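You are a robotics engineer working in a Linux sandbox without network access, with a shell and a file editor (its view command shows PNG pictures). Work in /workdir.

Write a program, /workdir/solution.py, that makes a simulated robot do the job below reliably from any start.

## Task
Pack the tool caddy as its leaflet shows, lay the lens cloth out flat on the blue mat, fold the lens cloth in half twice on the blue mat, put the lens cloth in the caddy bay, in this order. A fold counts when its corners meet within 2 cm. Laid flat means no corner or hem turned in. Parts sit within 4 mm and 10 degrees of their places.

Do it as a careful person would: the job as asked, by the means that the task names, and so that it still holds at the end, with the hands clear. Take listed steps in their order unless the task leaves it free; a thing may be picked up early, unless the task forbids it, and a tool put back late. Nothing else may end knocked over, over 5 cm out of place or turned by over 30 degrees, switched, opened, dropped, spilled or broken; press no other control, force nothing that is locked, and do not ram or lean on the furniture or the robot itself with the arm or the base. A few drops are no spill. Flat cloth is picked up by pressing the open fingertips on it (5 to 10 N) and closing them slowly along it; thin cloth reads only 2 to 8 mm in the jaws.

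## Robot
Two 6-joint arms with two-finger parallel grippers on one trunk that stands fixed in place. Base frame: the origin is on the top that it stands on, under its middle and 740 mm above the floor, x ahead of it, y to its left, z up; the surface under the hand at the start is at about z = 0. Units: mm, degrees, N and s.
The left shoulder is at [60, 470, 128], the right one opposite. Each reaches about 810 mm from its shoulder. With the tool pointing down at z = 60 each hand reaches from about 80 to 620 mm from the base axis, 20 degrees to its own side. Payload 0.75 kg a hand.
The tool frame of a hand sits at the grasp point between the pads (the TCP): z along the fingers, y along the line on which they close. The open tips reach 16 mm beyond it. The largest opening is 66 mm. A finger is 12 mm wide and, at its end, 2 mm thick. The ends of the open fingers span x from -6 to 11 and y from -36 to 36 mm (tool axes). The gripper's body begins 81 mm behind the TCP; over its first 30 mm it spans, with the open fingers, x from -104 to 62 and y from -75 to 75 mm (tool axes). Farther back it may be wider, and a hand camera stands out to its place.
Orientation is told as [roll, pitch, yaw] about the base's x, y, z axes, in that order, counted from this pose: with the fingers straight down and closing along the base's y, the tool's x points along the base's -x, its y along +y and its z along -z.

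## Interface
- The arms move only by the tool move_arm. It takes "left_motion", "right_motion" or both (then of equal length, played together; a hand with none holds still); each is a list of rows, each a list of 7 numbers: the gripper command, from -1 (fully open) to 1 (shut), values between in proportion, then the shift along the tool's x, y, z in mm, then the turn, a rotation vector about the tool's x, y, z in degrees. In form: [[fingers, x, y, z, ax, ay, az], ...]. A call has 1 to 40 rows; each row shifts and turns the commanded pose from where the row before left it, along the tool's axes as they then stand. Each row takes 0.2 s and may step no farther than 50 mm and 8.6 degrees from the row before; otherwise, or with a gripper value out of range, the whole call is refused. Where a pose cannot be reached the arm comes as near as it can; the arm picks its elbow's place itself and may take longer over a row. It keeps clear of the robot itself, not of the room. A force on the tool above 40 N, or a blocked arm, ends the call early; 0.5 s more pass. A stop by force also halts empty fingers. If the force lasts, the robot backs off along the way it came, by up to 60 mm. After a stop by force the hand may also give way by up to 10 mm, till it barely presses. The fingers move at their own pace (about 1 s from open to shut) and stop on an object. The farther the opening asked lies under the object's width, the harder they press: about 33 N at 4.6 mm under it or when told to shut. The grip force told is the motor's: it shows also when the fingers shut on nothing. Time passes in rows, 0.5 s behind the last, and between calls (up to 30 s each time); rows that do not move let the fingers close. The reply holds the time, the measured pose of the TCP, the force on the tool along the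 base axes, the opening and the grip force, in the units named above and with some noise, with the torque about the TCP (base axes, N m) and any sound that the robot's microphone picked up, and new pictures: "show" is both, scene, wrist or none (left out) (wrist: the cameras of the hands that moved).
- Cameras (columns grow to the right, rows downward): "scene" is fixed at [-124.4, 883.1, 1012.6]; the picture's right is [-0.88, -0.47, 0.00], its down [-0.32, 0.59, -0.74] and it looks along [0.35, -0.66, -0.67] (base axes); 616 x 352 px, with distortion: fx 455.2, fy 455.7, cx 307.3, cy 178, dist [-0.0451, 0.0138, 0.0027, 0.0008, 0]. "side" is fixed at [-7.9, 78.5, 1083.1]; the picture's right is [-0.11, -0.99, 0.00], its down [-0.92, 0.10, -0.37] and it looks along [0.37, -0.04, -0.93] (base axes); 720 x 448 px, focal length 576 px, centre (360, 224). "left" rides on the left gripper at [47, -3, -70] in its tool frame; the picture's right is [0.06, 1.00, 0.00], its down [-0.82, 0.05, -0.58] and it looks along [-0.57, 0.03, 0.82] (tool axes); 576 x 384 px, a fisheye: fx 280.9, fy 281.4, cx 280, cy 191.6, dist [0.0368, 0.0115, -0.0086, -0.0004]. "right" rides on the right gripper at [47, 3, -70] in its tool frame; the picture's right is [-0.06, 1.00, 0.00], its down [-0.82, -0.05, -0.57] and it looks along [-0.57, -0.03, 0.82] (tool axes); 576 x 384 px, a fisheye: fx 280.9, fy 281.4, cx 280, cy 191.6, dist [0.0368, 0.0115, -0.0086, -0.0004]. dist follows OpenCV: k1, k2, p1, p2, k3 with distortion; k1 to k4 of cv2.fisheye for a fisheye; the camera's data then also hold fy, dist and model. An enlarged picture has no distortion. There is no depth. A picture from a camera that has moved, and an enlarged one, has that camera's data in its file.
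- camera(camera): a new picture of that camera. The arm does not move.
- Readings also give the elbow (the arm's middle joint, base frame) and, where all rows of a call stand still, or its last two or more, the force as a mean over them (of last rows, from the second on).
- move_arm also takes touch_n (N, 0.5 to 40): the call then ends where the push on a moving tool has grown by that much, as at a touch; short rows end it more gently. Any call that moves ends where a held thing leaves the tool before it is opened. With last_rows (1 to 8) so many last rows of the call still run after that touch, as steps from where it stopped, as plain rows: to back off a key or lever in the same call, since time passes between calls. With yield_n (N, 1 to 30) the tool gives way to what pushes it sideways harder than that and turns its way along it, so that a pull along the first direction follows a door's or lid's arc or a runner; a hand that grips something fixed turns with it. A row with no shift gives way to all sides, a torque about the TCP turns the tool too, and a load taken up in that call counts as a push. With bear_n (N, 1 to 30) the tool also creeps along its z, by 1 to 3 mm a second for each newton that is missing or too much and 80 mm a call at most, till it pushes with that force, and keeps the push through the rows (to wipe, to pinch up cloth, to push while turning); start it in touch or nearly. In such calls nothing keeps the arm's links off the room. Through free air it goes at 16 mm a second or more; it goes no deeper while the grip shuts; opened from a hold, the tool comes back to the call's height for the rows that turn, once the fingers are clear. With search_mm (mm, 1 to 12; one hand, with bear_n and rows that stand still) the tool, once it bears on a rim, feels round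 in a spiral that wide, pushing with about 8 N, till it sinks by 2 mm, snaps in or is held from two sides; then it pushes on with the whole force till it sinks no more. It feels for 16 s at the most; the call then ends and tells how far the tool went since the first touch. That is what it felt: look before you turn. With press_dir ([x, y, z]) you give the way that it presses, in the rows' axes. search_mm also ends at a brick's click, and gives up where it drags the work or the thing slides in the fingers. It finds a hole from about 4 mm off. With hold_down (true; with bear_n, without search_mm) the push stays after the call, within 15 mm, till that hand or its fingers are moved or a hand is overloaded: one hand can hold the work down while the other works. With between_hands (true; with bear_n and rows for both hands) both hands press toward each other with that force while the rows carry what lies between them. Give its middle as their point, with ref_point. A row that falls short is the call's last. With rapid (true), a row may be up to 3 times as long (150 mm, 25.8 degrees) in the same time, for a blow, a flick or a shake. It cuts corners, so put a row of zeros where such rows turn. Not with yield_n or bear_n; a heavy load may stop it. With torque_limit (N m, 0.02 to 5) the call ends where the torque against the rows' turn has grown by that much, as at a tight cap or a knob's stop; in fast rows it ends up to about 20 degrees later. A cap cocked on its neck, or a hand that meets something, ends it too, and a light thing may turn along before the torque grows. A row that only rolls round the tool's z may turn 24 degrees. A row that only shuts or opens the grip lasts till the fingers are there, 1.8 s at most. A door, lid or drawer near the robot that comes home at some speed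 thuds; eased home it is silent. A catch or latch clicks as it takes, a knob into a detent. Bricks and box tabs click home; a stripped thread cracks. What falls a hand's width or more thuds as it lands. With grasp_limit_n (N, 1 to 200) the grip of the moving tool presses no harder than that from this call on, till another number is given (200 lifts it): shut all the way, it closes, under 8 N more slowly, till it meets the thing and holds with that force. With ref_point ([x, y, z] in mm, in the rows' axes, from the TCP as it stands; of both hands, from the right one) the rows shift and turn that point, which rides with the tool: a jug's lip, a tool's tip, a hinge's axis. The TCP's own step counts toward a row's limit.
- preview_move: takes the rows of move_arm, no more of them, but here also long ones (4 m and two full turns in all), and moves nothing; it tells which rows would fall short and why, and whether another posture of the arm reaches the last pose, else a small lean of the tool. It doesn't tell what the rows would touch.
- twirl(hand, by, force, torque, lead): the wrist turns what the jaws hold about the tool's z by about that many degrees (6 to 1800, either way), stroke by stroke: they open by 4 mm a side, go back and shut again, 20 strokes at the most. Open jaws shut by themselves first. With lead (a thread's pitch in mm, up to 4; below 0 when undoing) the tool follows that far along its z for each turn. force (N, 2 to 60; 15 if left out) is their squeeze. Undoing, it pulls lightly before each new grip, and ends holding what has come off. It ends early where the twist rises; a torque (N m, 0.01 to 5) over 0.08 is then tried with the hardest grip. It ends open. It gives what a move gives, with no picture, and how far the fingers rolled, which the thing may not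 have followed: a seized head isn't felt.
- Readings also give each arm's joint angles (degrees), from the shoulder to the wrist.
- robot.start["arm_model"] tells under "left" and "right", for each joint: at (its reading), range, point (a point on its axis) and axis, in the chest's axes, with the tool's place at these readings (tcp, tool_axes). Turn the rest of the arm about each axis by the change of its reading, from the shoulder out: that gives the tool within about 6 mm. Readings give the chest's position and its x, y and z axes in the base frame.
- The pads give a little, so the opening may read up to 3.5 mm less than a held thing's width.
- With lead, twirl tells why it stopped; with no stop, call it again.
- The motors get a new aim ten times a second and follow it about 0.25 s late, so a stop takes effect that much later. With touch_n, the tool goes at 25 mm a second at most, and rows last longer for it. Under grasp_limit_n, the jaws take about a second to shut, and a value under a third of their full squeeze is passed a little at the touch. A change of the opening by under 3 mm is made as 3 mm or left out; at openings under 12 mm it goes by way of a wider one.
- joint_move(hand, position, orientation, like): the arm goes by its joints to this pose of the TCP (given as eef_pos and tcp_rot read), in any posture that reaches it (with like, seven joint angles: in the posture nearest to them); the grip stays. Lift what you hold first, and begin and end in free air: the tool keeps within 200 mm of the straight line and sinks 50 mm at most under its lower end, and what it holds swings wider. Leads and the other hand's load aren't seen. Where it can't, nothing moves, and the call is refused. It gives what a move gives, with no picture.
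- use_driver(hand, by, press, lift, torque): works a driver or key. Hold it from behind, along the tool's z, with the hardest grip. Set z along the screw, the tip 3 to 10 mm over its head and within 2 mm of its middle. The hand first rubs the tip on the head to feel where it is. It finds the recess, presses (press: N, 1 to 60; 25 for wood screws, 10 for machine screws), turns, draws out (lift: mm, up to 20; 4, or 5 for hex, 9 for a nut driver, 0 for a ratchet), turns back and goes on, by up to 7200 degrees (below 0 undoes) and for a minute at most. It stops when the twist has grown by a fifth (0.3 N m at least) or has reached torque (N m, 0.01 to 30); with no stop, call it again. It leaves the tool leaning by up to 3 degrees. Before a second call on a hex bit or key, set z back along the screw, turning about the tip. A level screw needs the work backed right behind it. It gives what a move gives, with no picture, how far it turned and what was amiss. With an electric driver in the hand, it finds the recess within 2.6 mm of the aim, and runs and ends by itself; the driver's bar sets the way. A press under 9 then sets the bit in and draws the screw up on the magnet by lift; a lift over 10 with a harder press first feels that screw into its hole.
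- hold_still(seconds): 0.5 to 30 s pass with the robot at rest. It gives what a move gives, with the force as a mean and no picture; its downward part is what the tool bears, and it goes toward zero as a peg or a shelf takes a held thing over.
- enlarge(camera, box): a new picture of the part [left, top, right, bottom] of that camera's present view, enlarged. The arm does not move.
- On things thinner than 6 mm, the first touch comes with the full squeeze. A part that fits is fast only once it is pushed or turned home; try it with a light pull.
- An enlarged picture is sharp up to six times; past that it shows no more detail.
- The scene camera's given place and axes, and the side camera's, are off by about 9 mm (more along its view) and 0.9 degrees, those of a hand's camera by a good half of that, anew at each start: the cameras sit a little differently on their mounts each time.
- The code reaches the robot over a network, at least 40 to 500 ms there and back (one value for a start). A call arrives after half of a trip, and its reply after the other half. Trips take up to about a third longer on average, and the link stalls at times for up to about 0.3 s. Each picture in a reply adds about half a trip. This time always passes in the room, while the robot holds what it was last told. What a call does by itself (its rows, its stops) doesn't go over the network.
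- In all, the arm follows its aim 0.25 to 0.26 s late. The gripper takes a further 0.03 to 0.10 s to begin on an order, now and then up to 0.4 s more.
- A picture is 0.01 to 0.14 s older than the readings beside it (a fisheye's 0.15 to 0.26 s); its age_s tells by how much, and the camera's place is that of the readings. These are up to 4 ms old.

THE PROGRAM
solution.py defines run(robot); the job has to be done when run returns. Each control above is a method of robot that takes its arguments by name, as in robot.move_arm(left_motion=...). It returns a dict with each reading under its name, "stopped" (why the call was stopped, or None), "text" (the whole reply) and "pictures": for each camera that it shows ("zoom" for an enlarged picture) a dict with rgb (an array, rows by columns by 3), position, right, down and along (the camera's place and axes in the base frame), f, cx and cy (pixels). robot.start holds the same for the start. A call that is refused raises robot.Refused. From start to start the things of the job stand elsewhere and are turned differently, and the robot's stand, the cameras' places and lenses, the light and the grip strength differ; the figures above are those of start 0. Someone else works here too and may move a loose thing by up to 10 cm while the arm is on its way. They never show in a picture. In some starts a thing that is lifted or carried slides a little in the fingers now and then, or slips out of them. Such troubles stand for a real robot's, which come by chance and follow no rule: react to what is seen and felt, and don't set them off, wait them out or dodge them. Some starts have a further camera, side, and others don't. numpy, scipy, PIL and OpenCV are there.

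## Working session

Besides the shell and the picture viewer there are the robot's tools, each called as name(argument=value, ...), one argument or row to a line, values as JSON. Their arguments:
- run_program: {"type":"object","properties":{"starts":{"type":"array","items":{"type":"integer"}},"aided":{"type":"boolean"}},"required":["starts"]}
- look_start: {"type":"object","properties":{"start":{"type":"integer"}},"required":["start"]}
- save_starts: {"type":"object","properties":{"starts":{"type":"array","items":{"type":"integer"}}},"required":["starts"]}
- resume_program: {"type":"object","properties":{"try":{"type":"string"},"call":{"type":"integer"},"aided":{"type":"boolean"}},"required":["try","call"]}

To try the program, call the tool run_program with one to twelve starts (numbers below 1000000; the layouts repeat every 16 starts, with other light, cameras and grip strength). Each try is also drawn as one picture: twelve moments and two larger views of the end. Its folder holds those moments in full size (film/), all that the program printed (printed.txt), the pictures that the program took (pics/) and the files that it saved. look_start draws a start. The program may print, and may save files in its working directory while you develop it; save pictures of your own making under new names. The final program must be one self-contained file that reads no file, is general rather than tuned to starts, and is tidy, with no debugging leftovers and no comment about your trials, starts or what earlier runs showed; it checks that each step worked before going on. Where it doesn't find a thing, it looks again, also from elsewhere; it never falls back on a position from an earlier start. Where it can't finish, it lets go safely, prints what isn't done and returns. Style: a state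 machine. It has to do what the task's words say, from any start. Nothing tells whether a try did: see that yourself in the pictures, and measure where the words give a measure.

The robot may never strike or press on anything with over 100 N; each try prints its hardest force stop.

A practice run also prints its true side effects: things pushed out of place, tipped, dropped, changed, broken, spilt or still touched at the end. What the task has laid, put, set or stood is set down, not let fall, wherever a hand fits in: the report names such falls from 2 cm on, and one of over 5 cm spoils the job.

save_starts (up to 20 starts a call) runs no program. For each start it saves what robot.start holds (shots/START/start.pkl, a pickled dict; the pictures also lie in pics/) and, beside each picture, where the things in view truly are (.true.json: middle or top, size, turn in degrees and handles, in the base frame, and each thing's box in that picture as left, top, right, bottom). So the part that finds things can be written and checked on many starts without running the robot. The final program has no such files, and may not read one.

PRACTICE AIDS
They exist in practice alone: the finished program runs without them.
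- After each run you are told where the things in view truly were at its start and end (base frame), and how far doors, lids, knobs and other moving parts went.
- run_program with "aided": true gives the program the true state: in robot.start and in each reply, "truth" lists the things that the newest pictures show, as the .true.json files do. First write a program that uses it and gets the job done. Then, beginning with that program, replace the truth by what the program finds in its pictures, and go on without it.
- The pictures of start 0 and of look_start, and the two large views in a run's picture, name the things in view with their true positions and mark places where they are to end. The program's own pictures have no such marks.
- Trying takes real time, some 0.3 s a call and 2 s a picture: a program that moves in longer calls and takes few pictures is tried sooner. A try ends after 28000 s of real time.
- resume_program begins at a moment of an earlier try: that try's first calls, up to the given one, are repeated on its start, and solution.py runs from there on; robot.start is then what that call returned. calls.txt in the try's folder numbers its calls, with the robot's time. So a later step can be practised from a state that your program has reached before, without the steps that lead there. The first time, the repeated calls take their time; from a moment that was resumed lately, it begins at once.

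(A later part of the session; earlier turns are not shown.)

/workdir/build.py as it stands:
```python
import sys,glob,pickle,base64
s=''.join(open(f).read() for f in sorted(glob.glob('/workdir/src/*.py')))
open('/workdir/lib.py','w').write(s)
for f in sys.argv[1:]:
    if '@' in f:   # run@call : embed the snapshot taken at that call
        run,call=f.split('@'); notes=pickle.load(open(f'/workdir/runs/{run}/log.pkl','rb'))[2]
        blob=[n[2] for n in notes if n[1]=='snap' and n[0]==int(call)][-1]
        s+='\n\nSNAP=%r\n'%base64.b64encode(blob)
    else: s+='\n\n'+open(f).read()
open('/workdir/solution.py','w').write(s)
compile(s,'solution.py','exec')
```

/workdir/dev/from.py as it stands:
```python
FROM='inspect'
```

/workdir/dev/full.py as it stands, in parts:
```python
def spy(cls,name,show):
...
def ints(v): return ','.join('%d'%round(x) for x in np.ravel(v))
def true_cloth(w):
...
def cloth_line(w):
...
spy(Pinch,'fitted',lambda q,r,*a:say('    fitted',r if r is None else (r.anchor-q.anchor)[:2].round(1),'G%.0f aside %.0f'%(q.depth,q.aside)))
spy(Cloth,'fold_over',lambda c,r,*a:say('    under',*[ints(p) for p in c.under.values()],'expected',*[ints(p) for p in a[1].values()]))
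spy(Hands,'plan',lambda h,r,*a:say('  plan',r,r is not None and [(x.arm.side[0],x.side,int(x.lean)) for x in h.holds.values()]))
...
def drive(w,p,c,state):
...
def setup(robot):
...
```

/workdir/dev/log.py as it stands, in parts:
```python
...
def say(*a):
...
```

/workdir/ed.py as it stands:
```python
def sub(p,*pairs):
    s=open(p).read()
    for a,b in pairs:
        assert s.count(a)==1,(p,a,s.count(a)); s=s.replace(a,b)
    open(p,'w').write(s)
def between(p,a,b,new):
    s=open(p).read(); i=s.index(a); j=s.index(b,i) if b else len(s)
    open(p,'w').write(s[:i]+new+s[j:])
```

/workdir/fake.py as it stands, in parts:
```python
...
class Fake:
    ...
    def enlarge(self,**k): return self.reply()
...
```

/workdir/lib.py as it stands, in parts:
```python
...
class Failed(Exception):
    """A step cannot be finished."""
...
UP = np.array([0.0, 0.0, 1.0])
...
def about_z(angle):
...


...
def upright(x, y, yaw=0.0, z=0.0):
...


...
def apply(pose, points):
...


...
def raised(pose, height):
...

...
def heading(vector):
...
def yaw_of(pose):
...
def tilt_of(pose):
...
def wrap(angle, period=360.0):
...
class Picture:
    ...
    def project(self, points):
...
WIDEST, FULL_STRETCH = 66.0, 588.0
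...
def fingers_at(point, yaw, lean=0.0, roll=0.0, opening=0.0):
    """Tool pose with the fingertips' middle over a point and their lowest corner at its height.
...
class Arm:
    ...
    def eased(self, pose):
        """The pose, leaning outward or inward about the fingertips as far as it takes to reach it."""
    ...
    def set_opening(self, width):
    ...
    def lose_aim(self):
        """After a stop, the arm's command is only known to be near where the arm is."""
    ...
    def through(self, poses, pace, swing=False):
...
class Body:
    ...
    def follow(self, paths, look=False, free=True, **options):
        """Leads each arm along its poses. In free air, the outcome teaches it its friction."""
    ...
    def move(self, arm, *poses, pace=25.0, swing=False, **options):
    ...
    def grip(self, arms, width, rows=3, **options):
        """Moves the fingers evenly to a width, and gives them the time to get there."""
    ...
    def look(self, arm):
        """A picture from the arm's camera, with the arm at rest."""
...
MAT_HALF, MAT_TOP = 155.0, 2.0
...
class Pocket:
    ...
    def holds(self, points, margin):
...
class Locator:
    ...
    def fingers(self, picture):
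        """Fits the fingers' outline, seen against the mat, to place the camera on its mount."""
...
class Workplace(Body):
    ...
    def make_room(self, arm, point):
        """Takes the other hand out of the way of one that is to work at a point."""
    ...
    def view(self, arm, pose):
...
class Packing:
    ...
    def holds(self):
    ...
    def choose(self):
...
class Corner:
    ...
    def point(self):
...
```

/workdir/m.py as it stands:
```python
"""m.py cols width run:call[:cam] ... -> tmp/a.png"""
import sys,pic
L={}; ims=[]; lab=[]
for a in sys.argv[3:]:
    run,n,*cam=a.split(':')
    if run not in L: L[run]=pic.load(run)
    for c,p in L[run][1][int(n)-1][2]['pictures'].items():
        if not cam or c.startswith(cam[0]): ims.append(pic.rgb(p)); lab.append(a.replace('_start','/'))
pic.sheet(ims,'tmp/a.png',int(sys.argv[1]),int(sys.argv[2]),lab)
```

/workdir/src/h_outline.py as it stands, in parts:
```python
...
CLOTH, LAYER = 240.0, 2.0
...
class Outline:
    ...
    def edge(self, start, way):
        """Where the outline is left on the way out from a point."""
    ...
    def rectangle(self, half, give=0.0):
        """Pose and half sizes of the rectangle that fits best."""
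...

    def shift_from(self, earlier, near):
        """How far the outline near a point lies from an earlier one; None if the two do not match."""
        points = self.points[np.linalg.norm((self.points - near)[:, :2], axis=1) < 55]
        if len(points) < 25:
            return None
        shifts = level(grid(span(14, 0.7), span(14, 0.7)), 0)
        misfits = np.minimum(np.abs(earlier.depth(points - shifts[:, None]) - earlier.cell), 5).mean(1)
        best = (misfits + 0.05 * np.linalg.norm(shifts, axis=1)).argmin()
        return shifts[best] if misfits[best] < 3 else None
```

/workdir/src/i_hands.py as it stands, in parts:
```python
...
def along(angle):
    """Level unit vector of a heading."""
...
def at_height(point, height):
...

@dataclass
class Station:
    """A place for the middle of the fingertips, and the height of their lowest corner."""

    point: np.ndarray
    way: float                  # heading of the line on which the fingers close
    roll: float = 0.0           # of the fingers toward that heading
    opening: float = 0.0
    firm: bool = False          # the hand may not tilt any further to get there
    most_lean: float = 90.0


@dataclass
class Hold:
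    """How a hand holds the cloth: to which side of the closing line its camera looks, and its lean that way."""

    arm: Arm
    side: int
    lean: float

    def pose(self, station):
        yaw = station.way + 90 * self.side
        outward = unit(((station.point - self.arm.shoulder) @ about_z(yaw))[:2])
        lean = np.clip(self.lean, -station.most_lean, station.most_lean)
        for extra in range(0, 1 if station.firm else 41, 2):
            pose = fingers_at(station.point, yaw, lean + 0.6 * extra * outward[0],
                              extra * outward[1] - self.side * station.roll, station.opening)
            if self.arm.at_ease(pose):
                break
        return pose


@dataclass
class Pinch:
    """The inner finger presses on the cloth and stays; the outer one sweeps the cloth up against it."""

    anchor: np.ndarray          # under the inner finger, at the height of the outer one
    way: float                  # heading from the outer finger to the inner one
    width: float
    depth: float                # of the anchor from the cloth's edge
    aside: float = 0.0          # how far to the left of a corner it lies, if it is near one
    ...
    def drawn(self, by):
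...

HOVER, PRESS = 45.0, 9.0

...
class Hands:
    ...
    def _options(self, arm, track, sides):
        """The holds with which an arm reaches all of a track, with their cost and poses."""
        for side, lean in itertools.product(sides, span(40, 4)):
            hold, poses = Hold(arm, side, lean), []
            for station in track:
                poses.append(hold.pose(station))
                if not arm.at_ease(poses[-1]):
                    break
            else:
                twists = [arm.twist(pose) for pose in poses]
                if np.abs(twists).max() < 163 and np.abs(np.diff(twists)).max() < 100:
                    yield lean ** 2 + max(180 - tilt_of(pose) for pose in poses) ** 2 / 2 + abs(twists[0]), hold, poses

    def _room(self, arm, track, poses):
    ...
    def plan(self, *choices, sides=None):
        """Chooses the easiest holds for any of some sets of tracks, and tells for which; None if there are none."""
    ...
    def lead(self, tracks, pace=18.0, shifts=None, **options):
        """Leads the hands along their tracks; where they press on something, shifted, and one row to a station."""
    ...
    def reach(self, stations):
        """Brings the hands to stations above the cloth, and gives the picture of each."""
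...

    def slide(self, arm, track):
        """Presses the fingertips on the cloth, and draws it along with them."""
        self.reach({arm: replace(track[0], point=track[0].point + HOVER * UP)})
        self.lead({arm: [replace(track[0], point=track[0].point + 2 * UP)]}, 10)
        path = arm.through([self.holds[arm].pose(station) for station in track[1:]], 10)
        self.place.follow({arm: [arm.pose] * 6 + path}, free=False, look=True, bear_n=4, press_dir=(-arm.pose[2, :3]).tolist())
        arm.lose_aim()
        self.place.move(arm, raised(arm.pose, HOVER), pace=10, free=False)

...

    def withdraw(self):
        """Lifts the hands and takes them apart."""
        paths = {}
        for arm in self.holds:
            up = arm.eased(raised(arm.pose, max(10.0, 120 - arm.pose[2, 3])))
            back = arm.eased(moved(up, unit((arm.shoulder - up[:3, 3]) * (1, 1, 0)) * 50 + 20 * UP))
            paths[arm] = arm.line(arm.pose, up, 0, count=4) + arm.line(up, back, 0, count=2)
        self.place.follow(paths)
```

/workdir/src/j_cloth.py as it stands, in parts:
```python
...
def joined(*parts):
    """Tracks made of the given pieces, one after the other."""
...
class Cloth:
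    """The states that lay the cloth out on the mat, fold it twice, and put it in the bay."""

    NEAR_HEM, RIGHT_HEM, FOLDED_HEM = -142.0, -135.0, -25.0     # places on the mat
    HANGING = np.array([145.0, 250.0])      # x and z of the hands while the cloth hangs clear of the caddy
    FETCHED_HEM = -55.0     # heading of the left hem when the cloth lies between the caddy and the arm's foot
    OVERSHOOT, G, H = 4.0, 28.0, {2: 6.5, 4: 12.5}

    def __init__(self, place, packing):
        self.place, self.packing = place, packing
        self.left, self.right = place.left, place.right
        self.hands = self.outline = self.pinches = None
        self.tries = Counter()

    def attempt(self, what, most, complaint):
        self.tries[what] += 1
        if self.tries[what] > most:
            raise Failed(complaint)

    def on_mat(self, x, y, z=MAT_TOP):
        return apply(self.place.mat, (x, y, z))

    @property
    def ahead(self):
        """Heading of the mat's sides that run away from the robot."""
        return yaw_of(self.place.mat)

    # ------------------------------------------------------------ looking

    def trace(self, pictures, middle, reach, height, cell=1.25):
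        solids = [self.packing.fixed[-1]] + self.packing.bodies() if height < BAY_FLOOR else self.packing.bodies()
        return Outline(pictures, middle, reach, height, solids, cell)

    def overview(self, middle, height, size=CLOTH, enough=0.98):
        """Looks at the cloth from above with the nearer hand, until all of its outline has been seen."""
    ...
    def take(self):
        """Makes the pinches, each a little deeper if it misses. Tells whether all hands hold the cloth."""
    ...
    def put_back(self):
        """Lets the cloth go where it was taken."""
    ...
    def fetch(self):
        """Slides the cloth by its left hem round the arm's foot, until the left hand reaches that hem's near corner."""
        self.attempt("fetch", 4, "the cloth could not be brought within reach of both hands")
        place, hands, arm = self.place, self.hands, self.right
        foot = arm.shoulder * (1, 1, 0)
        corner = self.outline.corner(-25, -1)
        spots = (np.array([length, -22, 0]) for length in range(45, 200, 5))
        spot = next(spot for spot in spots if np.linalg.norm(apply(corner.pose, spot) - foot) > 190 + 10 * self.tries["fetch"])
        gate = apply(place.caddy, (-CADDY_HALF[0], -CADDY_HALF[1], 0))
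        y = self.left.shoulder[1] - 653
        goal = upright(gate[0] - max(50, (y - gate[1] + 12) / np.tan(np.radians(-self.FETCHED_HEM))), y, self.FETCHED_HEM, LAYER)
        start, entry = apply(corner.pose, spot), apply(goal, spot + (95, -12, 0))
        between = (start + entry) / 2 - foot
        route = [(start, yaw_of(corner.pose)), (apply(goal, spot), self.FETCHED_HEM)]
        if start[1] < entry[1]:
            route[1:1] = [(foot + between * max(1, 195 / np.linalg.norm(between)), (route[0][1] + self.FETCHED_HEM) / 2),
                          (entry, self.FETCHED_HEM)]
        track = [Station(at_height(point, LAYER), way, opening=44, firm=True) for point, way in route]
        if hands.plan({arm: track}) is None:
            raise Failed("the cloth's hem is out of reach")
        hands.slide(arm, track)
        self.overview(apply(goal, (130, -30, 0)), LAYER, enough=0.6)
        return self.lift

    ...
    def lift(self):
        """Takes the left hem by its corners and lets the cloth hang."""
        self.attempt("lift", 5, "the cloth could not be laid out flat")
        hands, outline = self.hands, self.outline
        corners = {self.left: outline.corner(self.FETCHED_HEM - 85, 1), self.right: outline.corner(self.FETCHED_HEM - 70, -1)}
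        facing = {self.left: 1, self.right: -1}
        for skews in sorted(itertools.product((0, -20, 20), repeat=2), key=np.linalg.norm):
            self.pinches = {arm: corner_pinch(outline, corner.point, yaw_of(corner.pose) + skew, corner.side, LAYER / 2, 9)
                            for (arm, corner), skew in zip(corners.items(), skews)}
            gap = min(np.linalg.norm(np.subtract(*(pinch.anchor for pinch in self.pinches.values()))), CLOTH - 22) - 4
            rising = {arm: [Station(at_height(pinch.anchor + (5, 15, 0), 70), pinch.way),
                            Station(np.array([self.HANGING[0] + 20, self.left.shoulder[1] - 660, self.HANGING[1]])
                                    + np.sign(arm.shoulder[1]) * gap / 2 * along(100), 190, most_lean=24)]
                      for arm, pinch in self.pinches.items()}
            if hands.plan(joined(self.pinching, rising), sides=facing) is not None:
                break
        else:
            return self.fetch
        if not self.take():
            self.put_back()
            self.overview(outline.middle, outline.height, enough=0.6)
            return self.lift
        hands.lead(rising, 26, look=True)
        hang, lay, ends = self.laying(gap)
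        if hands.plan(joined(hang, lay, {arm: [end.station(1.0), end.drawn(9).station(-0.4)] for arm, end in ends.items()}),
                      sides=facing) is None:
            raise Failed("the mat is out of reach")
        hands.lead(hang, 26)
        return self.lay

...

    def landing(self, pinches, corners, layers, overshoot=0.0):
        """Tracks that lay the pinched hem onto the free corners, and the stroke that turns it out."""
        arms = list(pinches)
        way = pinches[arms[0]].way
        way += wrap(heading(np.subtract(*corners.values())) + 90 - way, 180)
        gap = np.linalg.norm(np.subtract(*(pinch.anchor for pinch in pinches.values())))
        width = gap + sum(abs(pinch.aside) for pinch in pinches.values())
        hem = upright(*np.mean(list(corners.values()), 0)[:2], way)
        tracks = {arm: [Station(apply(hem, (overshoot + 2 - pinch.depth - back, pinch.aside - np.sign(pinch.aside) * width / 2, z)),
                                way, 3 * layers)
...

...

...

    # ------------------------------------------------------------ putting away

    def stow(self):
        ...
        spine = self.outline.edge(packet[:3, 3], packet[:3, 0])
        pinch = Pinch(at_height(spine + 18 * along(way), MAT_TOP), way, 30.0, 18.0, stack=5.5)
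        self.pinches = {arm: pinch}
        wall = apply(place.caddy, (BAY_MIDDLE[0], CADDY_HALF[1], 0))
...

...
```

```bash
cd /workdir; python3 - <<'EOF'
from ed import *
p='src/i_hands.py'
sub(p,("""    most_lean: float = 90.0
""","""    most_lean: float = 90.0
    lean_cost: float = 1.0
"""))
between(p,'@dataclass\nclass Pinch:','HOVER, PRESS','''@dataclass
class Pinch:
    """The inner finger presses on the cloth and stays; the outer one sweeps the cloth up against it."""

    anchor: np.ndarray          # under the inner finger, at the height of the outer one
    way: float                  # heading from the outer finger to the inner one
    width: float
    depth: float                # of the anchor from the cloth's edge
    aside: float = 0.0          # how far to the left of a corner it lies, if it is near one
    stack: float = 0.0          # how much higher the inner finger lies
    draw: float = 0.0           # how far the inner finger first draws the upper layer back from the edge

    @classmethod
    def at_edge(cls, point, way, depth, aside, stack, draw=0.0):
        """The pinch that begins with the outer finger beside the cloth, so that it gathers all layers."""
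        return cls(point + about_z(way) @ (depth, aside, 0), way, depth + draw + 9, depth, aside, stack, draw)

    def margins(self, outline):
        """The depth and the place aside that this pinch has on an outline."""
        inward, left = along(self.way), along(self.way + 90)
        depth = (self.anchor - outline.edge(self.anchor, -inward)) @ inward
        if not self.aside:
            return np.array([depth, 0.0])
        middle = self.anchor - inward * min(self.width, depth) / 2
        return np.array([depth, (middle - outline.edge(middle, -np.sign(self.aside) * left)) @ left])

    def fitted(self, outline):
        """The same pinch on a new outline; None if the cloth is no longer about there."""
        pinch = replace(self, anchor=self.anchor + np.sign(self.aside) * 8 * along(self.way + 90))
        for _ in range(3):
            if outline.depth(pinch.anchor) < 0:
                return None
            shift = (self.depth, self.aside) - pinch.margins(outline)
            pinch = replace(pinch, anchor=pinch.anchor + about_z(self.way)[:, :2] @ shift)
        return pinch if np.linalg.norm(pinch.anchor - self.anchor) < 25 else None

    def station(self, share=0.0, lift=0.0):
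        """The fingers when they have closed by a share of the way."""
        width = self.width * (1 - share)
        slope = self.stack / max(width, 15.0)
        middle = self.anchor - along(self.way) * width / 2 * np.sqrt(1 - slope ** 2)
        return Station(middle + lift * UP, self.way, np.degrees(np.arcsin(slope)), width, firm=True,
                       lean_cost=8 if self.draw else 1)

    def shifted(self, inward):
        return replace(self, anchor=self.anchor + inward * along(self.way))

    @property
    def closing(self):
        """The stations from the first touch until the fingers are shut."""
        drawing = [self.shifted(by).station() for by in np.arange(0, self.draw, 2.5)]
        shares = np.linspace(0, 1, int(self.width / 4.5) + 1)
        return drawing + [self.shifted(self.draw).station(share) for share in shares]

    @property
    def lifted(self):
        """The shut fingers just off the table."""
        return self.shifted(self.draw if self.stack else -self.width / 2).station(1.0, 16)

    @property
    def stations(self):
        return [self.station(), self.station(1.0), self.station(lift=HOVER)]

    def deeper(self, by):
        return replace(self.shifted(by), width=self.width + by, depth=self.depth + by)


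@dataclass
class Stroke:
    """One fingertip holds the upper layer down; the other slides away from it and smooths that layer."""

    end: np.ndarray             # where the cloth's edge is to lie, at the height of what it lies on
    way: float
    layers: int

    def station(self, width, lift=0.0):
        slope = 0.3 * LAYER * self.layers / max(width, 20.0)
        middle = self.end + along(self.way) * (10 - WIDEST + width / 2) + (0.55 * LAYER * self.layers + lift) * UP
        return Station(middle, self.way, np.degrees(np.arcsin(slope)), width, firm=True)

    @property
    def stations(self):
        return [self.station(12, HOVER), self.station(12), self.station(WIDEST), self.station(WIDEST, HOVER)]


''')
sub(p,("HOVER, PRESS = 45.0, 9.0","HOVER = 45.0"),
("""                    yield lean ** 2 + max(180 - tilt_of(pose) for pose in poses) ** 2 / 2 + abs(twists[0]), hold, poses
""","""                    tilt = max(180 - tilt_of(pose) for pose in poses)
                    yield track[0].lean_cost * lean ** 2 + tilt ** 2 / 2 + abs(twists[0]), hold, poses
"""))
between(p,'    def slide(self','    def withdraw','''    def choose(self, track):
        """The nearest hand that can follow a track alone, with the other one out of its way; None if neither can."""
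        place = self.place
        for arm in sorted((place.left, place.right), key=lambda arm: np.linalg.norm(arm.tip - track[0].point)):
            if self.plan({arm: track}) is not None:
                place.make_room(arm, track[0].point)
                return arm
        return None

    def slide(self, arm, track):
        """Presses the fingertips on the cloth, and draws it along with them."""
        self.reach({arm: replace(track[0], point=track[0].point + HOVER * UP)})
        self.lead({arm: [replace(track[0], point=track[0].point + 2 * UP)]}, 10)
        path = arm.through([self.holds[arm].pose(station) for station in track[1:]], 10)
        self.place.follow({arm: [arm.pose] * 6 + path}, free=False, look=True, bear_n=4, press_dir=(-arm.pose[2, :3]).tolist())
        arm.lose_aim()
        self.place.move(arm, raised(arm.pose, HOVER), pace=10, free=False)

    def nudge(self, start, shift):
        """Draws a point of the upper layer along with shut fingers."""
        for shoulder in (self.place.left.shoulder, self.place.right.shoulder):
            track = [Station(point, heading(start - shoulder) + 90, firm=True) for point in (start, start + shift)]
            arm = self.choose(track)
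            if arm:
                return self.slide(arm, track)

    def press(self, stations, force=9.0):
        """Presses the fingertips on the cloth. Gives the shift with which each hand's command keeps that up."""
        self.lead({arm: [replace(station, point=station.point + 6 * UP)] for arm, station in stations.items()}, 10)
        tracks = {arm: [station] for arm, station in stations.items()}
        self.lead(tracks, shifts={arm: -(1 + 3 / arm.stiffness) * UP for arm in stations})
        shifts = {arm: (arm.pose - self.holds[arm].pose(station))[:3, 3] - max(4.0, force / arm.stiffness) * UP
                  for arm, station in stations.items()}
        self.lead(tracks, shifts=shifts)
        return shifts

    def pinch(self, pinches):
        """Gathers the cloth between the fingers and lifts it a little."""
        shifts = self.press({arm: pinch.station() for arm, pinch in pinches.items()})
        if any(pinch.stack for pinch in pinches.values()):
            count = max(len(pinch.closing) for pinch in pinches.values())
            self.lead({arm: ([pinch.station()] * count + pinch.closing)[-count:] for arm, pinch in pinches.items()},
                      shifts=shifts)
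        else:
            self.place.grip(list(pinches), 0, rows=7)
        self.lead({arm: [pinch.lifted] for arm, pinch in pinches.items()}, 8, look=True)

    def spread(self, pinches):
        """Sets the gathered hem down, draws it out flat with the outer fingers, and pulls it straight."""
        shifts = self.press({arm: pinch.station(1.0) for arm, pinch in pinches.items()})
        taut = {arm: replace(pinch, anchor=pinch.anchor - np.sign(pinch.aside) * 6 * along(pinch.way + 90))
                for arm, pinch in pinches.items()}
        self.lead({arm: [pinch.station(share) for share in np.linspace(1, 0, 8)] + [taut[arm].station()]
                   for arm, pinch in pinches.items()}, shifts=shifts)
        self.lead({arm: [pinch.station(lift=HOVER)] for arm, pinch in pinches.items()}, 10, look=True)

    def smooth(self, stroke):
        """Plays a stroke, if a hand can get there."""
        arm = self.choose(stroke.stations)
        if arm:
            self.reach({arm: stroke.station(12, HOVER)})
            shifts = self.press({arm: stroke.station(12)}, 6.0)
            self.lead({arm: [stroke.station(width) for width in np.linspace(12, WIDEST, 13)]}, shifts=shifts)
            self.lead({arm: [stroke.station(WIDEST, HOVER)]}, 8, look=True)

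    @property
    def holding(self):
        """The hands that have cloth between their shut fingers."""
        return [arm for arm in self.holds if arm.grip > 0.9 and 0.9 < arm.opening < 6]

''')
p='src/j_cloth.py'
between(p,'    def landing(self','    # ------------------------------------------------------------ putting away','''    def landing(self, pinches, corners, layers, overshoot):
        """Tracks that lay the pinched hem onto the free corners and let it go, and strokes that smooth its ends."""
        way = next(iter(pinches.values())).way
        way += wrap(heading(np.subtract(*corners.values())) + 90 - way, 180)
        width = np.linalg.norm(np.subtract(*(pinch.anchor for pinch in pinches.values())))
        width += sum(abs(pinch.aside) for pinch in pinches.values())
        hem = upright(*np.mean(list(corners.values()), 0)[:2], way) @ upright(overshoot, 0)
        low, roll = 7 + 2 * layers, 3 * layers
        steps_on = ((-90, 85, roll, 0), (-58, 64, roll, 0), (-20, low + 19, roll, 0), (0, low, roll, 0),
                    (12, low, 0, 22), (18, low + 4, 0, 26), (18, HOVER, 0, 26))
        tracks, strokes = {}, []
        for arm, pinch in pinches.items():
            across, held = pinch.aside - np.sign(pinch.aside) * width / 2, pinch.depth + pinch.draw / 2
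            tracks[arm] = [Station(apply(hem, (ahead - held, across, z)), way, *fingers) for ahead, z, *fingers in steps_on]
            strokes.append(Stroke(apply(hem, (0, across, MAT_TOP)), way, layers))
        return tracks, strokes

    def lay_on(self, corners, layers, overshoot):
        """Lays the hem that the hands carry onto the free corners, and smooths it there."""
        hands = self.hands
        tracks, strokes = self.landing(self.pinches, corners, layers, overshoot)
        hands.lead({arm: track[2:4] for arm, track in tracks.items()}, 14, look=True)
        hands.lead({arm: track[4:] for arm, track in tracks.items()}, 8, look=True)
        hands.withdraw()
        for stroke in strokes:
            hands.smooth(stroke)
        hands.withdraw()

    def fold_once(self):
        """Takes the right hem by its corners, draws the cloth toward the caddy, and folds it over to the left."""
        self.attempt("fold once", 4, "the cloth could not be folded")
        hands, outline = self.hands, self.outline
        way = yaw_of(outline.rectangle((CLOTH / 2, CLOTH / 2))[0]) + 90
        choices = []
        for arms in itertools.permutations((self.left, self.right)):
            pinches, free, pull = {}, {}, {}
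            for arm, side in zip(arms, (-1, 1)):
                pinch = pinches[arm] = Pinch.at_edge(at_height(outline.corner(way, side).point, MAT_TOP), way, 28, 12 * side, 1.5)
                corner = outline.corner(way + 180, -side).point
                drag = along(way) * ((self.on_mat(0, self.FOLDED_HEM) - corner) @ along(self.ahead + 90))
                free[arm] = corner + drag
                places = (pinch.anchor - 10 * along(way), 55), (pinch.anchor + drag + self.PULL * along(way), 90)
                pull[arm] = [Station(at_height(point, z), way) for point, z in places]
            tracks = joined({arm: pinch.stations for arm, pinch in pinches.items()}, pull,
                            self.landing(pinches, free, 2, 15)[0])
            choices.append((tracks, pinches, free, pull))
        number = hands.plan(*(choice[0] for choice in choices))
        if number is None:
            raise Failed("the cloth's hem is out of reach")
        _, self.pinches, self.under, pull = choices[number]
        if not self.take():
            self.put_back()
            return self.inspect
        over = self.landing(self.pinches, self.under, 2, 0)[0]
        hands.lead(joined(pull, {arm: track[:2] for arm, track in over.items()}), 16, look=True)
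        for arm, pinch in self.pinches.items():
            close = self.trace([self.place.look(arm)], self.under[arm], 100, outline.height)
            seen = close.corner(way + 180, -np.sign(pinch.aside), self.under[arm])
            if seen is not None and seen.missing < 8 and np.linalg.norm(seen.point - self.under[arm]) < 40:
                self.under[arm] = seen.point
        self.lay_on(self.under, 2, 0)
        return self.check_first_fold

    def check_first_fold(self):
        outline = self.overview(self.on_mat(self.NEAR_HEM + CLOTH / 2, self.FOLDED_HEM - CLOTH / 4), MAT_TOP + LAYER)
        self.shape = outline.rectangle((CLOTH / 2, CLOTH / 4), give=10)
        return self.fold_twice

    def fold_twice(self):
        """Takes both layers at the far end and folds them over to the near end."""
        self.attempt("fold twice", 4, "the cloth could not be folded a second time")
        hands, outline = self.hands, self.outline
        way = yaw_of(self.shape[0]) + 180
        self.pinches, self.under, rising = {}, {}, {}
        for arm, depth, aside, draw in ((self.left, 25, 18, 7), (self.right, 28, -12, 0)):
            corner = at_height(outline.corner(way, np.sign(aside)).point, MAT_TOP)
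            pinch = self.pinches[arm] = Pinch.at_edge(corner, way, depth, aside, 4.0, draw)
            self.under[arm] = outline.corner(way + 180, -np.sign(aside)).point
            rising[arm] = [Station(at_height(pinch.anchor + ahead * along(way), z), way, 10) for ahead, z in ((22, 40), (60, 74))]
        over = self.landing(self.pinches, self.under, 4, self.OVERSHOOT)[0]
        if hands.plan(joined(self.pinching, rising, over)) is None:
            raise Failed("the folded cloth's far end is out of reach")
        if not self.take():
            self.put_back()
            return self.check_first_fold
        hands.lead({arm: track[:1] for arm, track in rising.items()}, 16, look=True)
        hands.lead(joined({arm: track[1:] for arm, track in rising.items()}, {arm: track[:2] for arm, track in over.items()}), 16)
        self.lay_on(self.under, 4, self.OVERSHOOT)
        return self.check_second_fold

    def check_second_fold(self):
        middle = self.on_mat(self.NEAR_HEM + CLOTH / 4, self.FOLDED_HEM - CLOTH / 4)
        self.shape = self.overview(middle, MAT_TOP + 2 * LAYER, CLOTH / 2).rectangle((CLOTH / 4, CLOTH / 4), give=10)
        return self.stow

''')
sub(p,("    OVERSHOOT, G, H = 4.0, 28.0, {2: 6.5, 4: 12.5}","    OVERSHOOT, PULL = 4.0, 22.0"),
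("end.drawn(9).station(-0.4)","end.station()"),
("self.left.shoulder[1] - 653","self.left.shoulder[1] - 637"),
("""    @property
    def hems(self):
        return {arm: pinch.depth for arm, pinch in self.pinches.items()}

""",""),
("""        pinch = Pinch(at_height(spine + 18 * along(way), MAT_TOP), way, 30.0, 18.0, stack=5.5)
""","""        pinch = Pinch.at_edge(at_height(spine, MAT_TOP), way, 18, 0, 5.5)
"""))
between('src/h_outline.py','\n    def shift_from',None,'')
sub('dev/full.py',("spy(Cloth,'fold_over',lambda c,r,*a:say('    under',*[ints(p) for p in c.under.values()],'expected',*[ints(p) for p in a[1].values()]))","spy(Cloth,'lay_on',lambda c,r,*a:say('    under',*[ints(p) for p in c.under.values()]))"))
EOF
cat > dev/x4.py <<'EOF'
def trial(robot):
    w,p,c=setup(robot)
    for end in ((239,86,2),(458,95,2)): c.hands.smooth(Stroke(np.array(end,float),92,2))
    c.hands.withdraw()
    drive(w,p,c,c.check_first_fold)
EOF
python3 build.py dev/log.py dev/full.py; FROM=inspect python3 dryc.py 1 7 0 2>&1 | tail -20; for s in 1 7 0; do grep -E "plan|FAILED|why|Error|REACH" tmp/dry$s.txt | grep -v anchor | cut -c1-200; done; python3 build.py dev/log.py dev/full.py dev/from.py dev/x4.py 031_start1@15; grep -c . runs/031_start1/calls.txt; sed -n 244,250p runs/031_start1/calls.txt | cut -c1-150
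```

```text
===== 1
{} 234
===== 7
{} 228
===== 0
FAILED the folded cloth's far end is out of reach
{} 90
[1]   plan 0 [('l', -1, 0), ('r', -1, 8)]
[13]   plan 0 [('l', -1, 0)]
[21]   plan 0 [('l', 1, -16)]
[31]   plan 0 [('l', -1, -12), ('r', 1, -16)]
[44]   plan 0 [('l', 1, 0)]
[52]   plan 0 [('l', 1, 0)]
[61]   plan 0 [('r', -1, 4)]
[1]   plan 1 [('r', 1, 0), ('l', -1, 20)]
[13]   plan 0 [('r', -1, 16)]
[21]   plan None False
[21]   why right 1 reach room reach reach
[21]   why right -1 reach reach reach reach
[21]   why pts 456,65,49 456,65,4 456,92,4 456,92,49
[21]   plan 0 [('l', -1, 4)]
[31]   plan 0 [('l', -1, -12), ('r', -1, 28)]
[44]   plan 0 [('l', 1, 0)]
[52]   plan 0 [('l', 1, 0)]
[61]   plan 0 [('r', -1, 20)]
[1]   plan 1 [('r', -1, 0), ('l', -1, 4)]
[13]   plan None False
[13]   why right 1 -40..-32 -36..-20 reach reach
[13]   why right -1 36..40 24..40 reach reach
[13]   why pts 240,115,49 240,115,4 240,142,4 240,142,49
[13]   plan 0 [('l', -1, 0)]
[21]   plan 0 [('l', -1, 0)]
[30]   plan None False
[30]   why left 1 -16..40 -12..40 -16..40 -40..40 -40..40 -40..40 -40..40 -36..40 -28..40 -36..40 -36..40 -40..40
[30]   why left -1 -36..20 -36..16 -40..16 -40..40 -40..40 -40..40 -40..40 -40..40 -40..40 -36..40 -40..40 -40..40
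[30]   why pts 465,147,2 444,147,2 465,147,47 422,147,40 384,147,74 342,147,85 310,147,64 272,147,34 252,147,15 240,147,15 234,147,19 234,147,45
[30]   why right 1 room room -40..-36 -40..8 -40..8 -40..12 -40..20 -32..24 -28..28 -32..8 -36..8 -40..8
[30]   why right -1 36..40 room 40..40 -4..40 -8..40 -12..40 -16..40 -24..40 -24..36 -28..40 -28..40 -28..40
[30]   why pts 460,58,2 441,58,2 460,58,47 419,58,40 381,58,74 342,58,85 310,58,64 272,58,34 252,58,15 240,58,15 234,58,19 234,58,45
[30] FAILED the folded cloth's far end is out of reach
294
244 757.4 s move_arm
245 760.5 s move_arm
246 763.2 s move_arm
247 767.4 s move_arm
248 772.0 s move_arm
249 777.2 s move_arm
250 782.4 s move_arm
```

```bash
cd /workdir; python3 - <<'EOF'
from ed import *
sub('src/j_cloth.py',("for arm, depth, aside, draw in ((self.left, 25, 18, 7), (self.right, 28, -12, 0)):","for arm, depth, aside, stack, draw in ((self.left, 25, 18, 4.0, 7), (self.right, 28, -12, 2.7, 0)):"),("depth, aside, 4.0, draw)","depth, aside, stack, draw)"))
EOF
python3 build.py dev/log.py dev/full.py; FROM=inspect python3 dryc.py 0 2>&1 | tail -20; python3 build.py dev/log.py dev/full.py dev/from.py dev/x4.py 031_start1@15
```

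```text
===== 0
{} 217
```

resume_program(
  try="031_start1",
  call=246,
  aided=true,
)

```text
start 1: the program ran to its end; ended at 976 s after 64 calls; force stops 0; side effects: none; picture: runs/032_start1/film.png
truly, at the start (base frame, mm): solder pump middle [423.0, -408.0, 11.0], turned -97.0 degrees; tip pack middle [538.0, -457.0, 17.0], turned 162.0 degrees; pocket multimeter middle [241.0, -380.0, 15.0], turned -46.0 degrees; meter battery middle [639.0, -443.0, 24.0], turned -21.0 degrees; meter battery middle [577.0, -504.0, 24.0], turned -34.0 degrees; flux bottle middle [545.0, -391.0, 39.0], turned -72.0 degrees; solder spool middle [342.0, -369.0, 15.0], turned 3.0 degrees; tip cleaner middle [347.0, -437.0, 14.0], turned 28.0 degrees; wire spool middle [484.0, -615.0, 17.0], turned 62.0 degrees; wire spool middle [668.0, -599.0, 17.0], turned -53.0 degrees; lens cloth middle [302.0, -583.0, 9.0], its own corners [[179.0, -535.0, 1.0], [191.0, -646.0, 1.0], [429.0, -610.0, 1.0], [415.0, -529.0, 1.0]], 42% lying open; blue mat top [370.0, 90.0, 2.0], turned -90.0 degrees; caddy bay top [482.0, -190.0, 7.0], turned -90.0 degrees; brown mailer right back ear middle [401.0, 452.0, 2.0], turned to 0.0 degrees (shut 90.0, open 0.0); brown mailer right outer wall middle [320.0, 443.0, 2.0], turned to -0.0 degrees (shut 90.0, open 0.0); brown mailer right lid wing middle [485.0, 462.0, 2.0], turned to 0.0 degrees (shut 90.0, open 0.0)
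truly, at the end (base frame, mm): solder pump middle [238.0, -167.0, 23.0], turned -90.0 degrees; tip pack middle [239.0, -268.0, 29.0], turned -90.0 degrees; pocket multimeter middle [293.0, -139.0, 27.0], turned -90.0 degrees; meter battery middle [293.0, -200.0, 36.0], turned -90.0 degrees; meter battery middle [294.0, -232.0, 36.0], turned 90.0 degrees; flux bottle middle [295.0, -268.0, 51.0], turned -23.0 degrees; solder spool middle [362.0, -114.0, 27.0], turned 34.0 degrees; tip cleaner middle [362.0, -169.0, 26.0], turned 57.0 degrees; wire spool middle [361.0, -220.0, 29.0], turned 133.0 degrees; wire spool middle [363.0, -267.0, 29.0], turned -2.0 degrees; lens cloth middle [482.0, -189.0, 11.0], its own corners [[547.0, -148.0, 21.0], [541.0, -128.0, 8.0], [541.0, -128.0, 12.0], [538.0, -138.0, 11.0]], 28% lying open; blue mat top [370.0, 90.0, 2.0], turned -90.0 degrees; caddy bay top [482.0, -190.0, 7.0], turned -90.0 degrees; brown mailer right outer wall middle [320.0, 443.0, 2.0], turned to -0.0 degrees (shut 90.0, open 0.0); brown mailer right wall top middle [320.0, 410.0, 2.0], turned to 0.0 degrees (shut 90.0, open 0.0); brown mailer right inner wall middle [320.0, 378.0, 2.0], turned to 0.0 degrees (shut 90.0, open 0.0)
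truly, parts that move: brown mailer right back ear turns from 90 (shut) to 0 (open) degrees: 0 at the start, 0 to 0 on the way, 0 at the end; brown mailer right outer wall turns from 90 (shut) to 0 (open) degrees: -0 at the start, -0 to -0 on the way, -0 at the end; brown mailer right lid wing turns from 90 (shut) to 0 (open) degrees: 0 at the start, 0 to 0 on the way, 0 at the end; brown mailer right wall top turns from 90 (shut) to 0 (open) degrees: 0 at the start, 0 to 0 on the way, 0 at the end; brown mailer right inner wall turns from 90 (shut) to 0 (open) degrees: 0 at the start, 0 to 0 on the way, 0 at the end
{} 976
```

```bash
cd /workdir; grep -v why runs/032_start1/say.txt | cut -c1-200
```

```text
[0]   plan 0 [('l', -1, 0)]
[3]     lead l 240,36,50 o11.7 F-1,0,-1 | 465,95,3 232,86,4 233,78,16 466,70,15 open 0.49 top 17
[6]     press l F-3,8,3 off [ 0.1 -2.2 -0.4] tilt [ 0.3 -0.1]
[8]     lead l 241,62,48 o66.0 F0,-2,0 | 465,95,3 232,86,3 229,82,14 464,68,16 open 0.49 top 16
[8]   plan 0 [('l', 1, -8)]
[10]     lead l 459,44,55 o12.3 F-1,2,0 | 465,95,3 232,86,3 229,82,14 464,68,16 open 0.49 top 16
[13]     press l F-3,3,11 off [ 1.2 -2.9 -0.6] tilt [-0.2  0.6]
[15]     lead l 458,72,50 o66.0 F-2,1,-2 | 465,95,3 232,86,3 229,82,14 468,76,15 open 0.49 top 15
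[16] >> check_first_fold
[19]   overview area 0.507 in view 1.00 | true 464,95,3 231,86,3 229,82,14 468,76,15 open 0.49 top 15
[19] << check_first_fold shape 343,28 1.5 [246.2 120.9] t=826 cpu=1.4
[19] >> fold_twice
[19]   plan 0 [('l', -1, -16), ('r', 1, -20)]
[22]     lead l 457,73,50 o41.1 F3,-2,-1 r 466,-14,48 o37.2 F2,2,0 | 464,95,3 231,86,3 229,82,14 468,76,15 open 0.49 top 15
[22]     fitted [4.5 1.1] G25 aside 18
[22]     fitted [-6.8 -5.7] G28 aside -12
[25]     press l F-10,9,7 off [ 2.4 -2.4  0.2] tilt [0.7 0.2] r F-11,-12,9 off [2.  1.2 1. ] tilt [-0.5  0.4]
[27]     lead l 435,73,19 o2.1 F3,-2,0 r 440,-17,22 o2.1 F5,4,1 | 441,93,15 231,86,3 229,82,14 439,80,35 open 0.45 top 35
[27]     pinch l at 442,74,2 G25 o2.1 r at 439,-20,2 G28 o2.1
[28]     lead l 416,73,40 o2.1 F3,-3,0 r 426,-14,41 o2.1 F6,4,1 | 424,92,38 231,86,3 229,82,14 419,80,56 open 0.42 top 56
[30]     lead l 252,65,18 o2.1 F1,-2,0 r 246,-26,14 o2.1 F2,4,0 | 266,77,18 231,86,3 228,86,9 256,71,34 open 0.24 top 34
[31]     lead l 233,67,48 o25.5 F1,-2,0 r 226,-26,46 o26.4 F2,1,0 | 239,80,19 231,86,3 228,86,8 222,77,6 open 0.26 top 23
[32]   plan 0 [('l', 1, 0)]
[35]     lead l 273,64,54 o11.7 F1,-3,0 | 239,80,19 231,86,3 228,86,8 222,77,6 open 0.26 top 23
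[38]     press l F-1,2,4 off [ 0.7 -1.2 -1.3] tilt [-0.2 -0.4]
[40]     lead l 247,67,53 o66.0 F1,-2,0 | 232,81,17 231,86,3 228,86,7 222,77,5 open 0.26 top 23
[40]   plan 0 [('l', 1, 0)]
[42]     lead l 267,-29,53 o11.7 F3,-6,1 | 232,81,17 231,86,3 228,86,7 222,77,5 open 0.26 top 23
[45]     press l F1,-2,4 off [-0.3  0.3 -2.2] tilt [-0.2 -0.3]
[47]     lead l 239,-27,53 o66.0 F-1,1,-1 | 233,83,17 231,86,3 228,86,7 223,76,6 open 0.26 top 22
[48]     under 229,84,4 220,-35,4
[48] << fold_twice  t=912 cpu=1.5
[48] >> check_second_fold
[51]   overview area 0.257 in view 1.00 | true 234,83,17 232,86,3 229,86,7 223,76,6 open 0.26 top 22
[51] << check_second_fold shape 283,24 -0.0 [121.9 120.7] t=928 cpu=0.4
[51] >> stow
[51]   plan 0 [('r', -1, 8)]
[54]     lead r 339,24,50 o26.4 F3,4,0 | 234,83,17 232,86,3 229,86,7 223,76,6 open 0.26 top 22
[54]     fitted [ 0.5 -0. ] G18 aside 0
[57]     press r F-9,-14,7 off [1.3 1.6 1. ] tilt [ 0.3 -0.4]
[59]     lead r 328,24,18 o3.9 F3,5,0 | 242,85,17 232,86,3 229,85,8 231,76,7 open 0.25 top 28
[59]     pinch r at 327,24,2 G18 o3.9
[60]     lead r 483,-238,18 o2.4 F0,1,-1 | 548,-146,21 542,-126,8 542,-126,11 539,-136,11 open 0.27 top 37
[62] << stow  t=965 cpu=0.2
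[62] >> check_bay
[63]   overview area 0.281 in view 1.00 | true 548,-146,21 542,-126,8 542,-126,12 539,-136,11 open 0.28 top 24
[64] << check_bay  t=976 cpu=0.1
```

```bash
cd /workdir; python3 m.py 4 2000 032_start1:8 032_start1:15 032_start1:19 032_start1:22:l 032_start1:28 032_start1:31:l 032_start1:40 032_start1:51 032_start1:59 032_start1:60 032_start1:63
```

```text
(no output)
```

View /workdir/tmp/a.png

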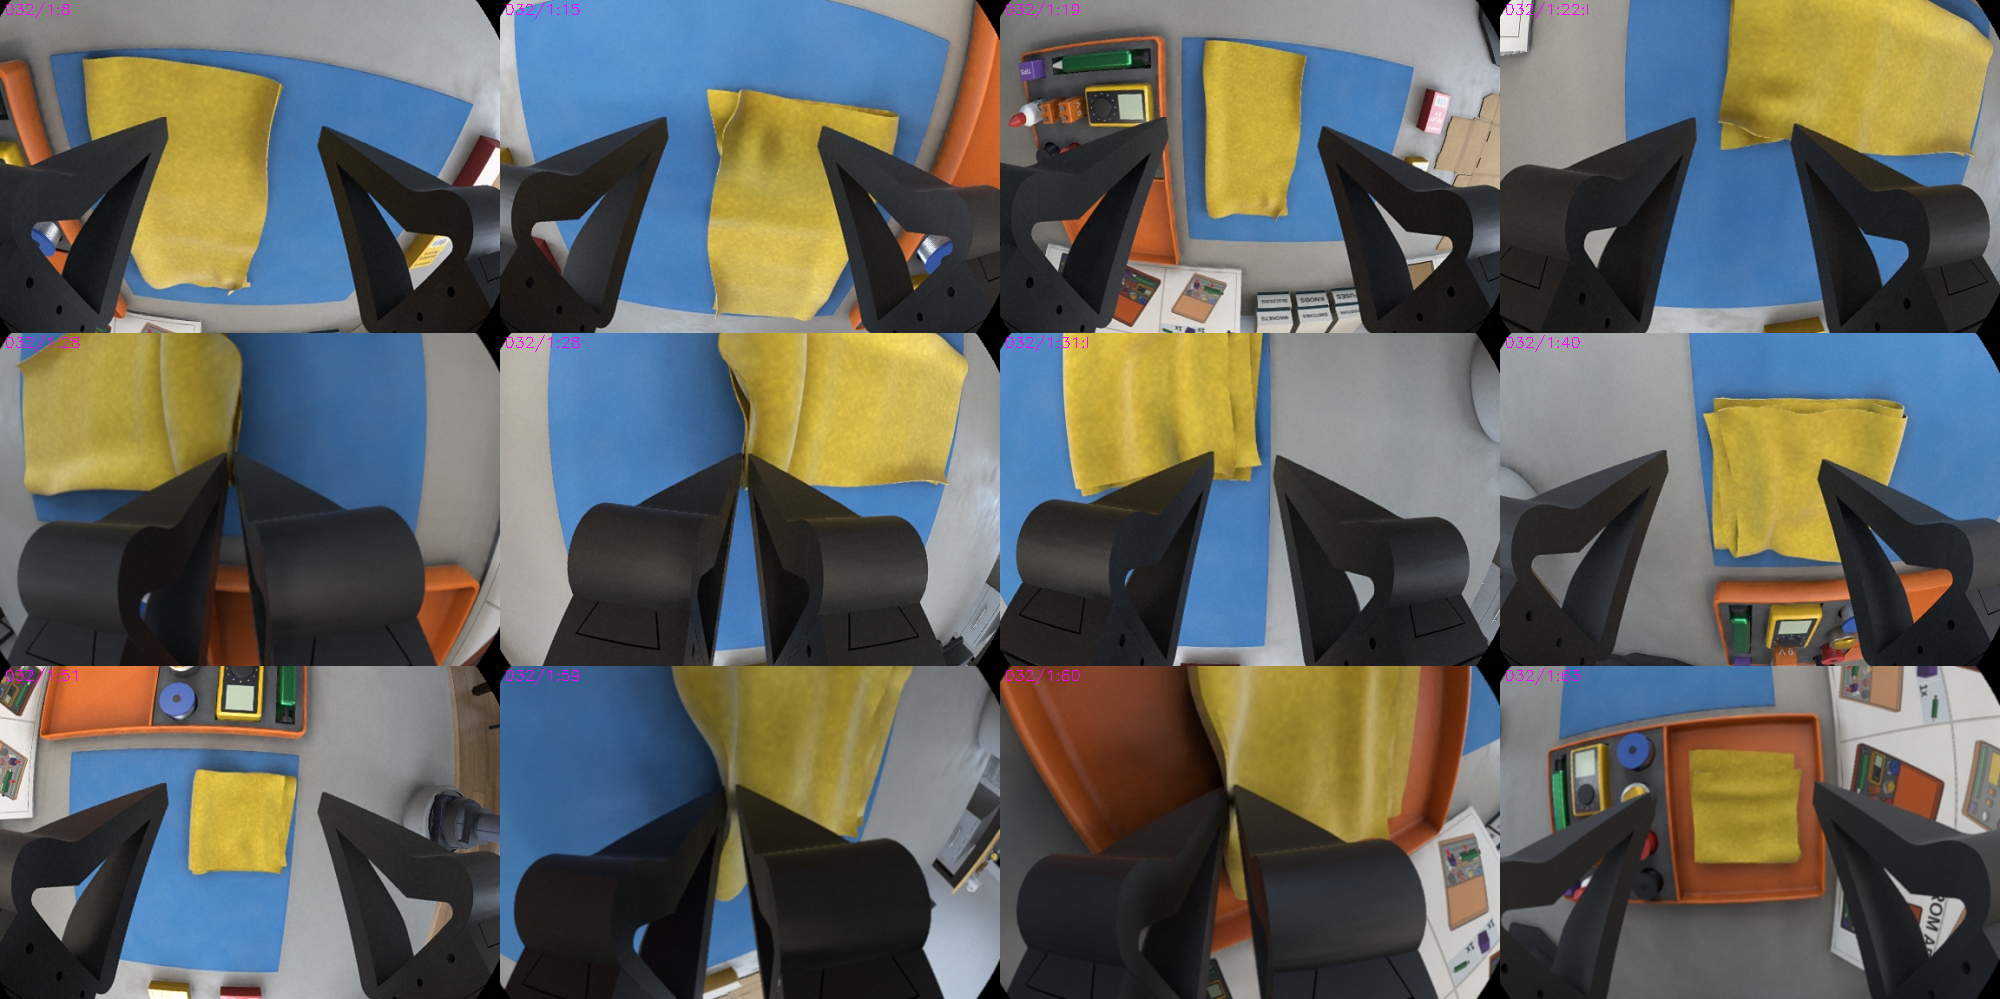

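```bash
cd /workdir
python3 - <<'EOF'
from ed import *
sub('src/j_cloth.py',("way, 18, 0, 5.5)","way, *self.SPINE)"),("    OVERSHOOT, PULL = 4.0, 22.0","    OVERSHOOT, PULL, SPINE = 4.0, 22.0, (11, 0, 5.5, 16)"))
EOF
cat > dev/x5.py <<'EOF'
def peek(c, arm, point, yaw, back=15, z=28):
    w=c.place; w.make_room(arm, point); arm.set_opening(WIDEST)
    pose=arm.eased(fingers_at(at_height(point - back*along(yaw), z), yaw))
    p=w.view(arm, pose)
    u,v=p.project(point[None])[0]
    w.robot.enlarge(camera=arm.side, box=[int(u-72),int(max(0,v-72)),int(u+72),int(max(0,v-72)+144)])
    say('  peek',ints(point),yaw,int(u),int(v),cloth_line(w))
def trial(robot):
    w,p,c=setup(robot)
    c.outline=c.overview(c.on_mat(-87,-66),6,120); c.shape=c.outline.rectangle((60,60),give=10)
    drive(w,p,c,c.stow)
    C=true_cloth(w)[0]
    peek(c,w.right,C[0],-110,0,60)
    c.hands.nudge(at_height(C[0]+(-14,-14,0),12),np.array([-4.,12,0])); w.look(w.right); say('nudged',cloth_line(w))
    peek(c,w.right,C[0],-110,0,60)
EOF
python3 build.py dev/log.py dev/full.py dev/from.py dev/x5.py 032_start1@51
```

```text
(no output)
```

resume_program(
  try="032_start1",
  call=297,
  aided=true,
)

```text
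start 1: the program ran to its end; ended at 991 s after 19 calls; force stops 0; side effects: none; picture: runs/033_start1/film.png
truly, at the start (base frame, mm): solder pump middle [423.0, -408.0, 11.0], turned -97.0 degrees; tip pack middle [538.0, -457.0, 17.0], turned 162.0 degrees; pocket multimeter middle [241.0, -380.0, 15.0], turned -46.0 degrees; meter battery middle [639.0, -443.0, 24.0], turned -21.0 degrees; meter battery middle [577.0, -504.0, 24.0], turned -34.0 degrees; flux bottle middle [545.0, -391.0, 39.0], turned -72.0 degrees; solder spool middle [342.0, -369.0, 15.0], turned 3.0 degrees; tip cleaner middle [347.0, -437.0, 14.0], turned 28.0 degrees; wire spool middle [484.0, -615.0, 17.0], turned 62.0 degrees; wire spool middle [668.0, -599.0, 17.0], turned -53.0 degrees; lens cloth middle [302.0, -583.0, 9.0], its own corners [[179.0, -535.0, 1.0], [191.0, -646.0, 1.0], [429.0, -610.0, 1.0], [415.0, -529.0, 1.0]], 42% lying open; blue mat top [370.0, 90.0, 2.0], turned -90.0 degrees; caddy bay top [482.0, -190.0, 7.0], turned -90.0 degrees; brown mailer right back ear middle [401.0, 452.0, 2.0], turned to 0.0 degrees (shut 90.0, open 0.0); brown mailer right outer wall middle [320.0, 443.0, 2.0], turned to -0.0 degrees (shut 90.0, open 0.0); brown mailer right lid wing middle [485.0, 462.0, 2.0], turned to 0.0 degrees (shut 90.0, open 0.0)
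truly, at the end (base frame, mm): solder pump middle [238.0, -167.0, 23.0], turned -90.0 degrees; tip pack middle [239.0, -268.0, 29.0], turned -90.0 degrees; pocket multimeter middle [293.0, -139.0, 27.0], turned -90.0 degrees; meter battery middle [293.0, -200.0, 36.0], turned -90.0 degrees; meter battery middle [294.0, -232.0, 36.0], turned 90.0 degrees; flux bottle middle [295.0, -268.0, 51.0], turned -23.0 degrees; solder spool middle [362.0, -114.0, 27.0], turned 34.0 degrees; tip cleaner middle [362.0, -169.0, 26.0], turned 57.0 degrees; wire spool middle [361.0, -220.0, 29.0], turned 133.0 degrees; wire spool middle [363.0, -267.0, 29.0], turned -2.0 degrees; lens cloth middle [479.0, -190.0, 11.0], its own corners [[542.0, -145.0, 21.0], [532.0, -125.0, 8.0], [534.0, -126.0, 11.0], [532.0, -136.0, 11.0]], 28% lying open; blue mat top [370.0, 90.0, 2.0], turned -90.0 degrees; caddy bay top [482.0, -190.0, 7.0], turned -90.0 degrees; caddy leaflet middle [690.0, -183.0, 133.0], turned -91.0 degrees; tool caddy middle [392.0, -190.0, 14.0], turned -90.0 degrees; brown mailer right outer wall middle [320.0, 443.0, 2.0], turned to -0.0 degrees (shut 90.0, open 0.0)
truly, parts that move: brown mailer right back ear turns from 90 (shut) to 0 (open) degrees: 0 at the start, 0 to 0 on the way, 0 at the end; brown mailer right outer wall turns from 90 (shut) to 0 (open) degrees: -0 at the start, -0 to -0 on the way, -0 at the end; brown mailer right lid wing turns from 90 (shut) to 0 (open) degrees: 0 at the start, 0 to 0 on the way, 0 at the end; brown mailer right wall top turns from 90 (shut) to 0 (open) degrees: 0 at the start, 0 to 0 on the way, 0 at the end; brown mailer right inner wall turns from 90 (shut) to 0 (open) degrees: 0 at the start, 0 to 0 on the way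, 0 at the end
{} 980
```

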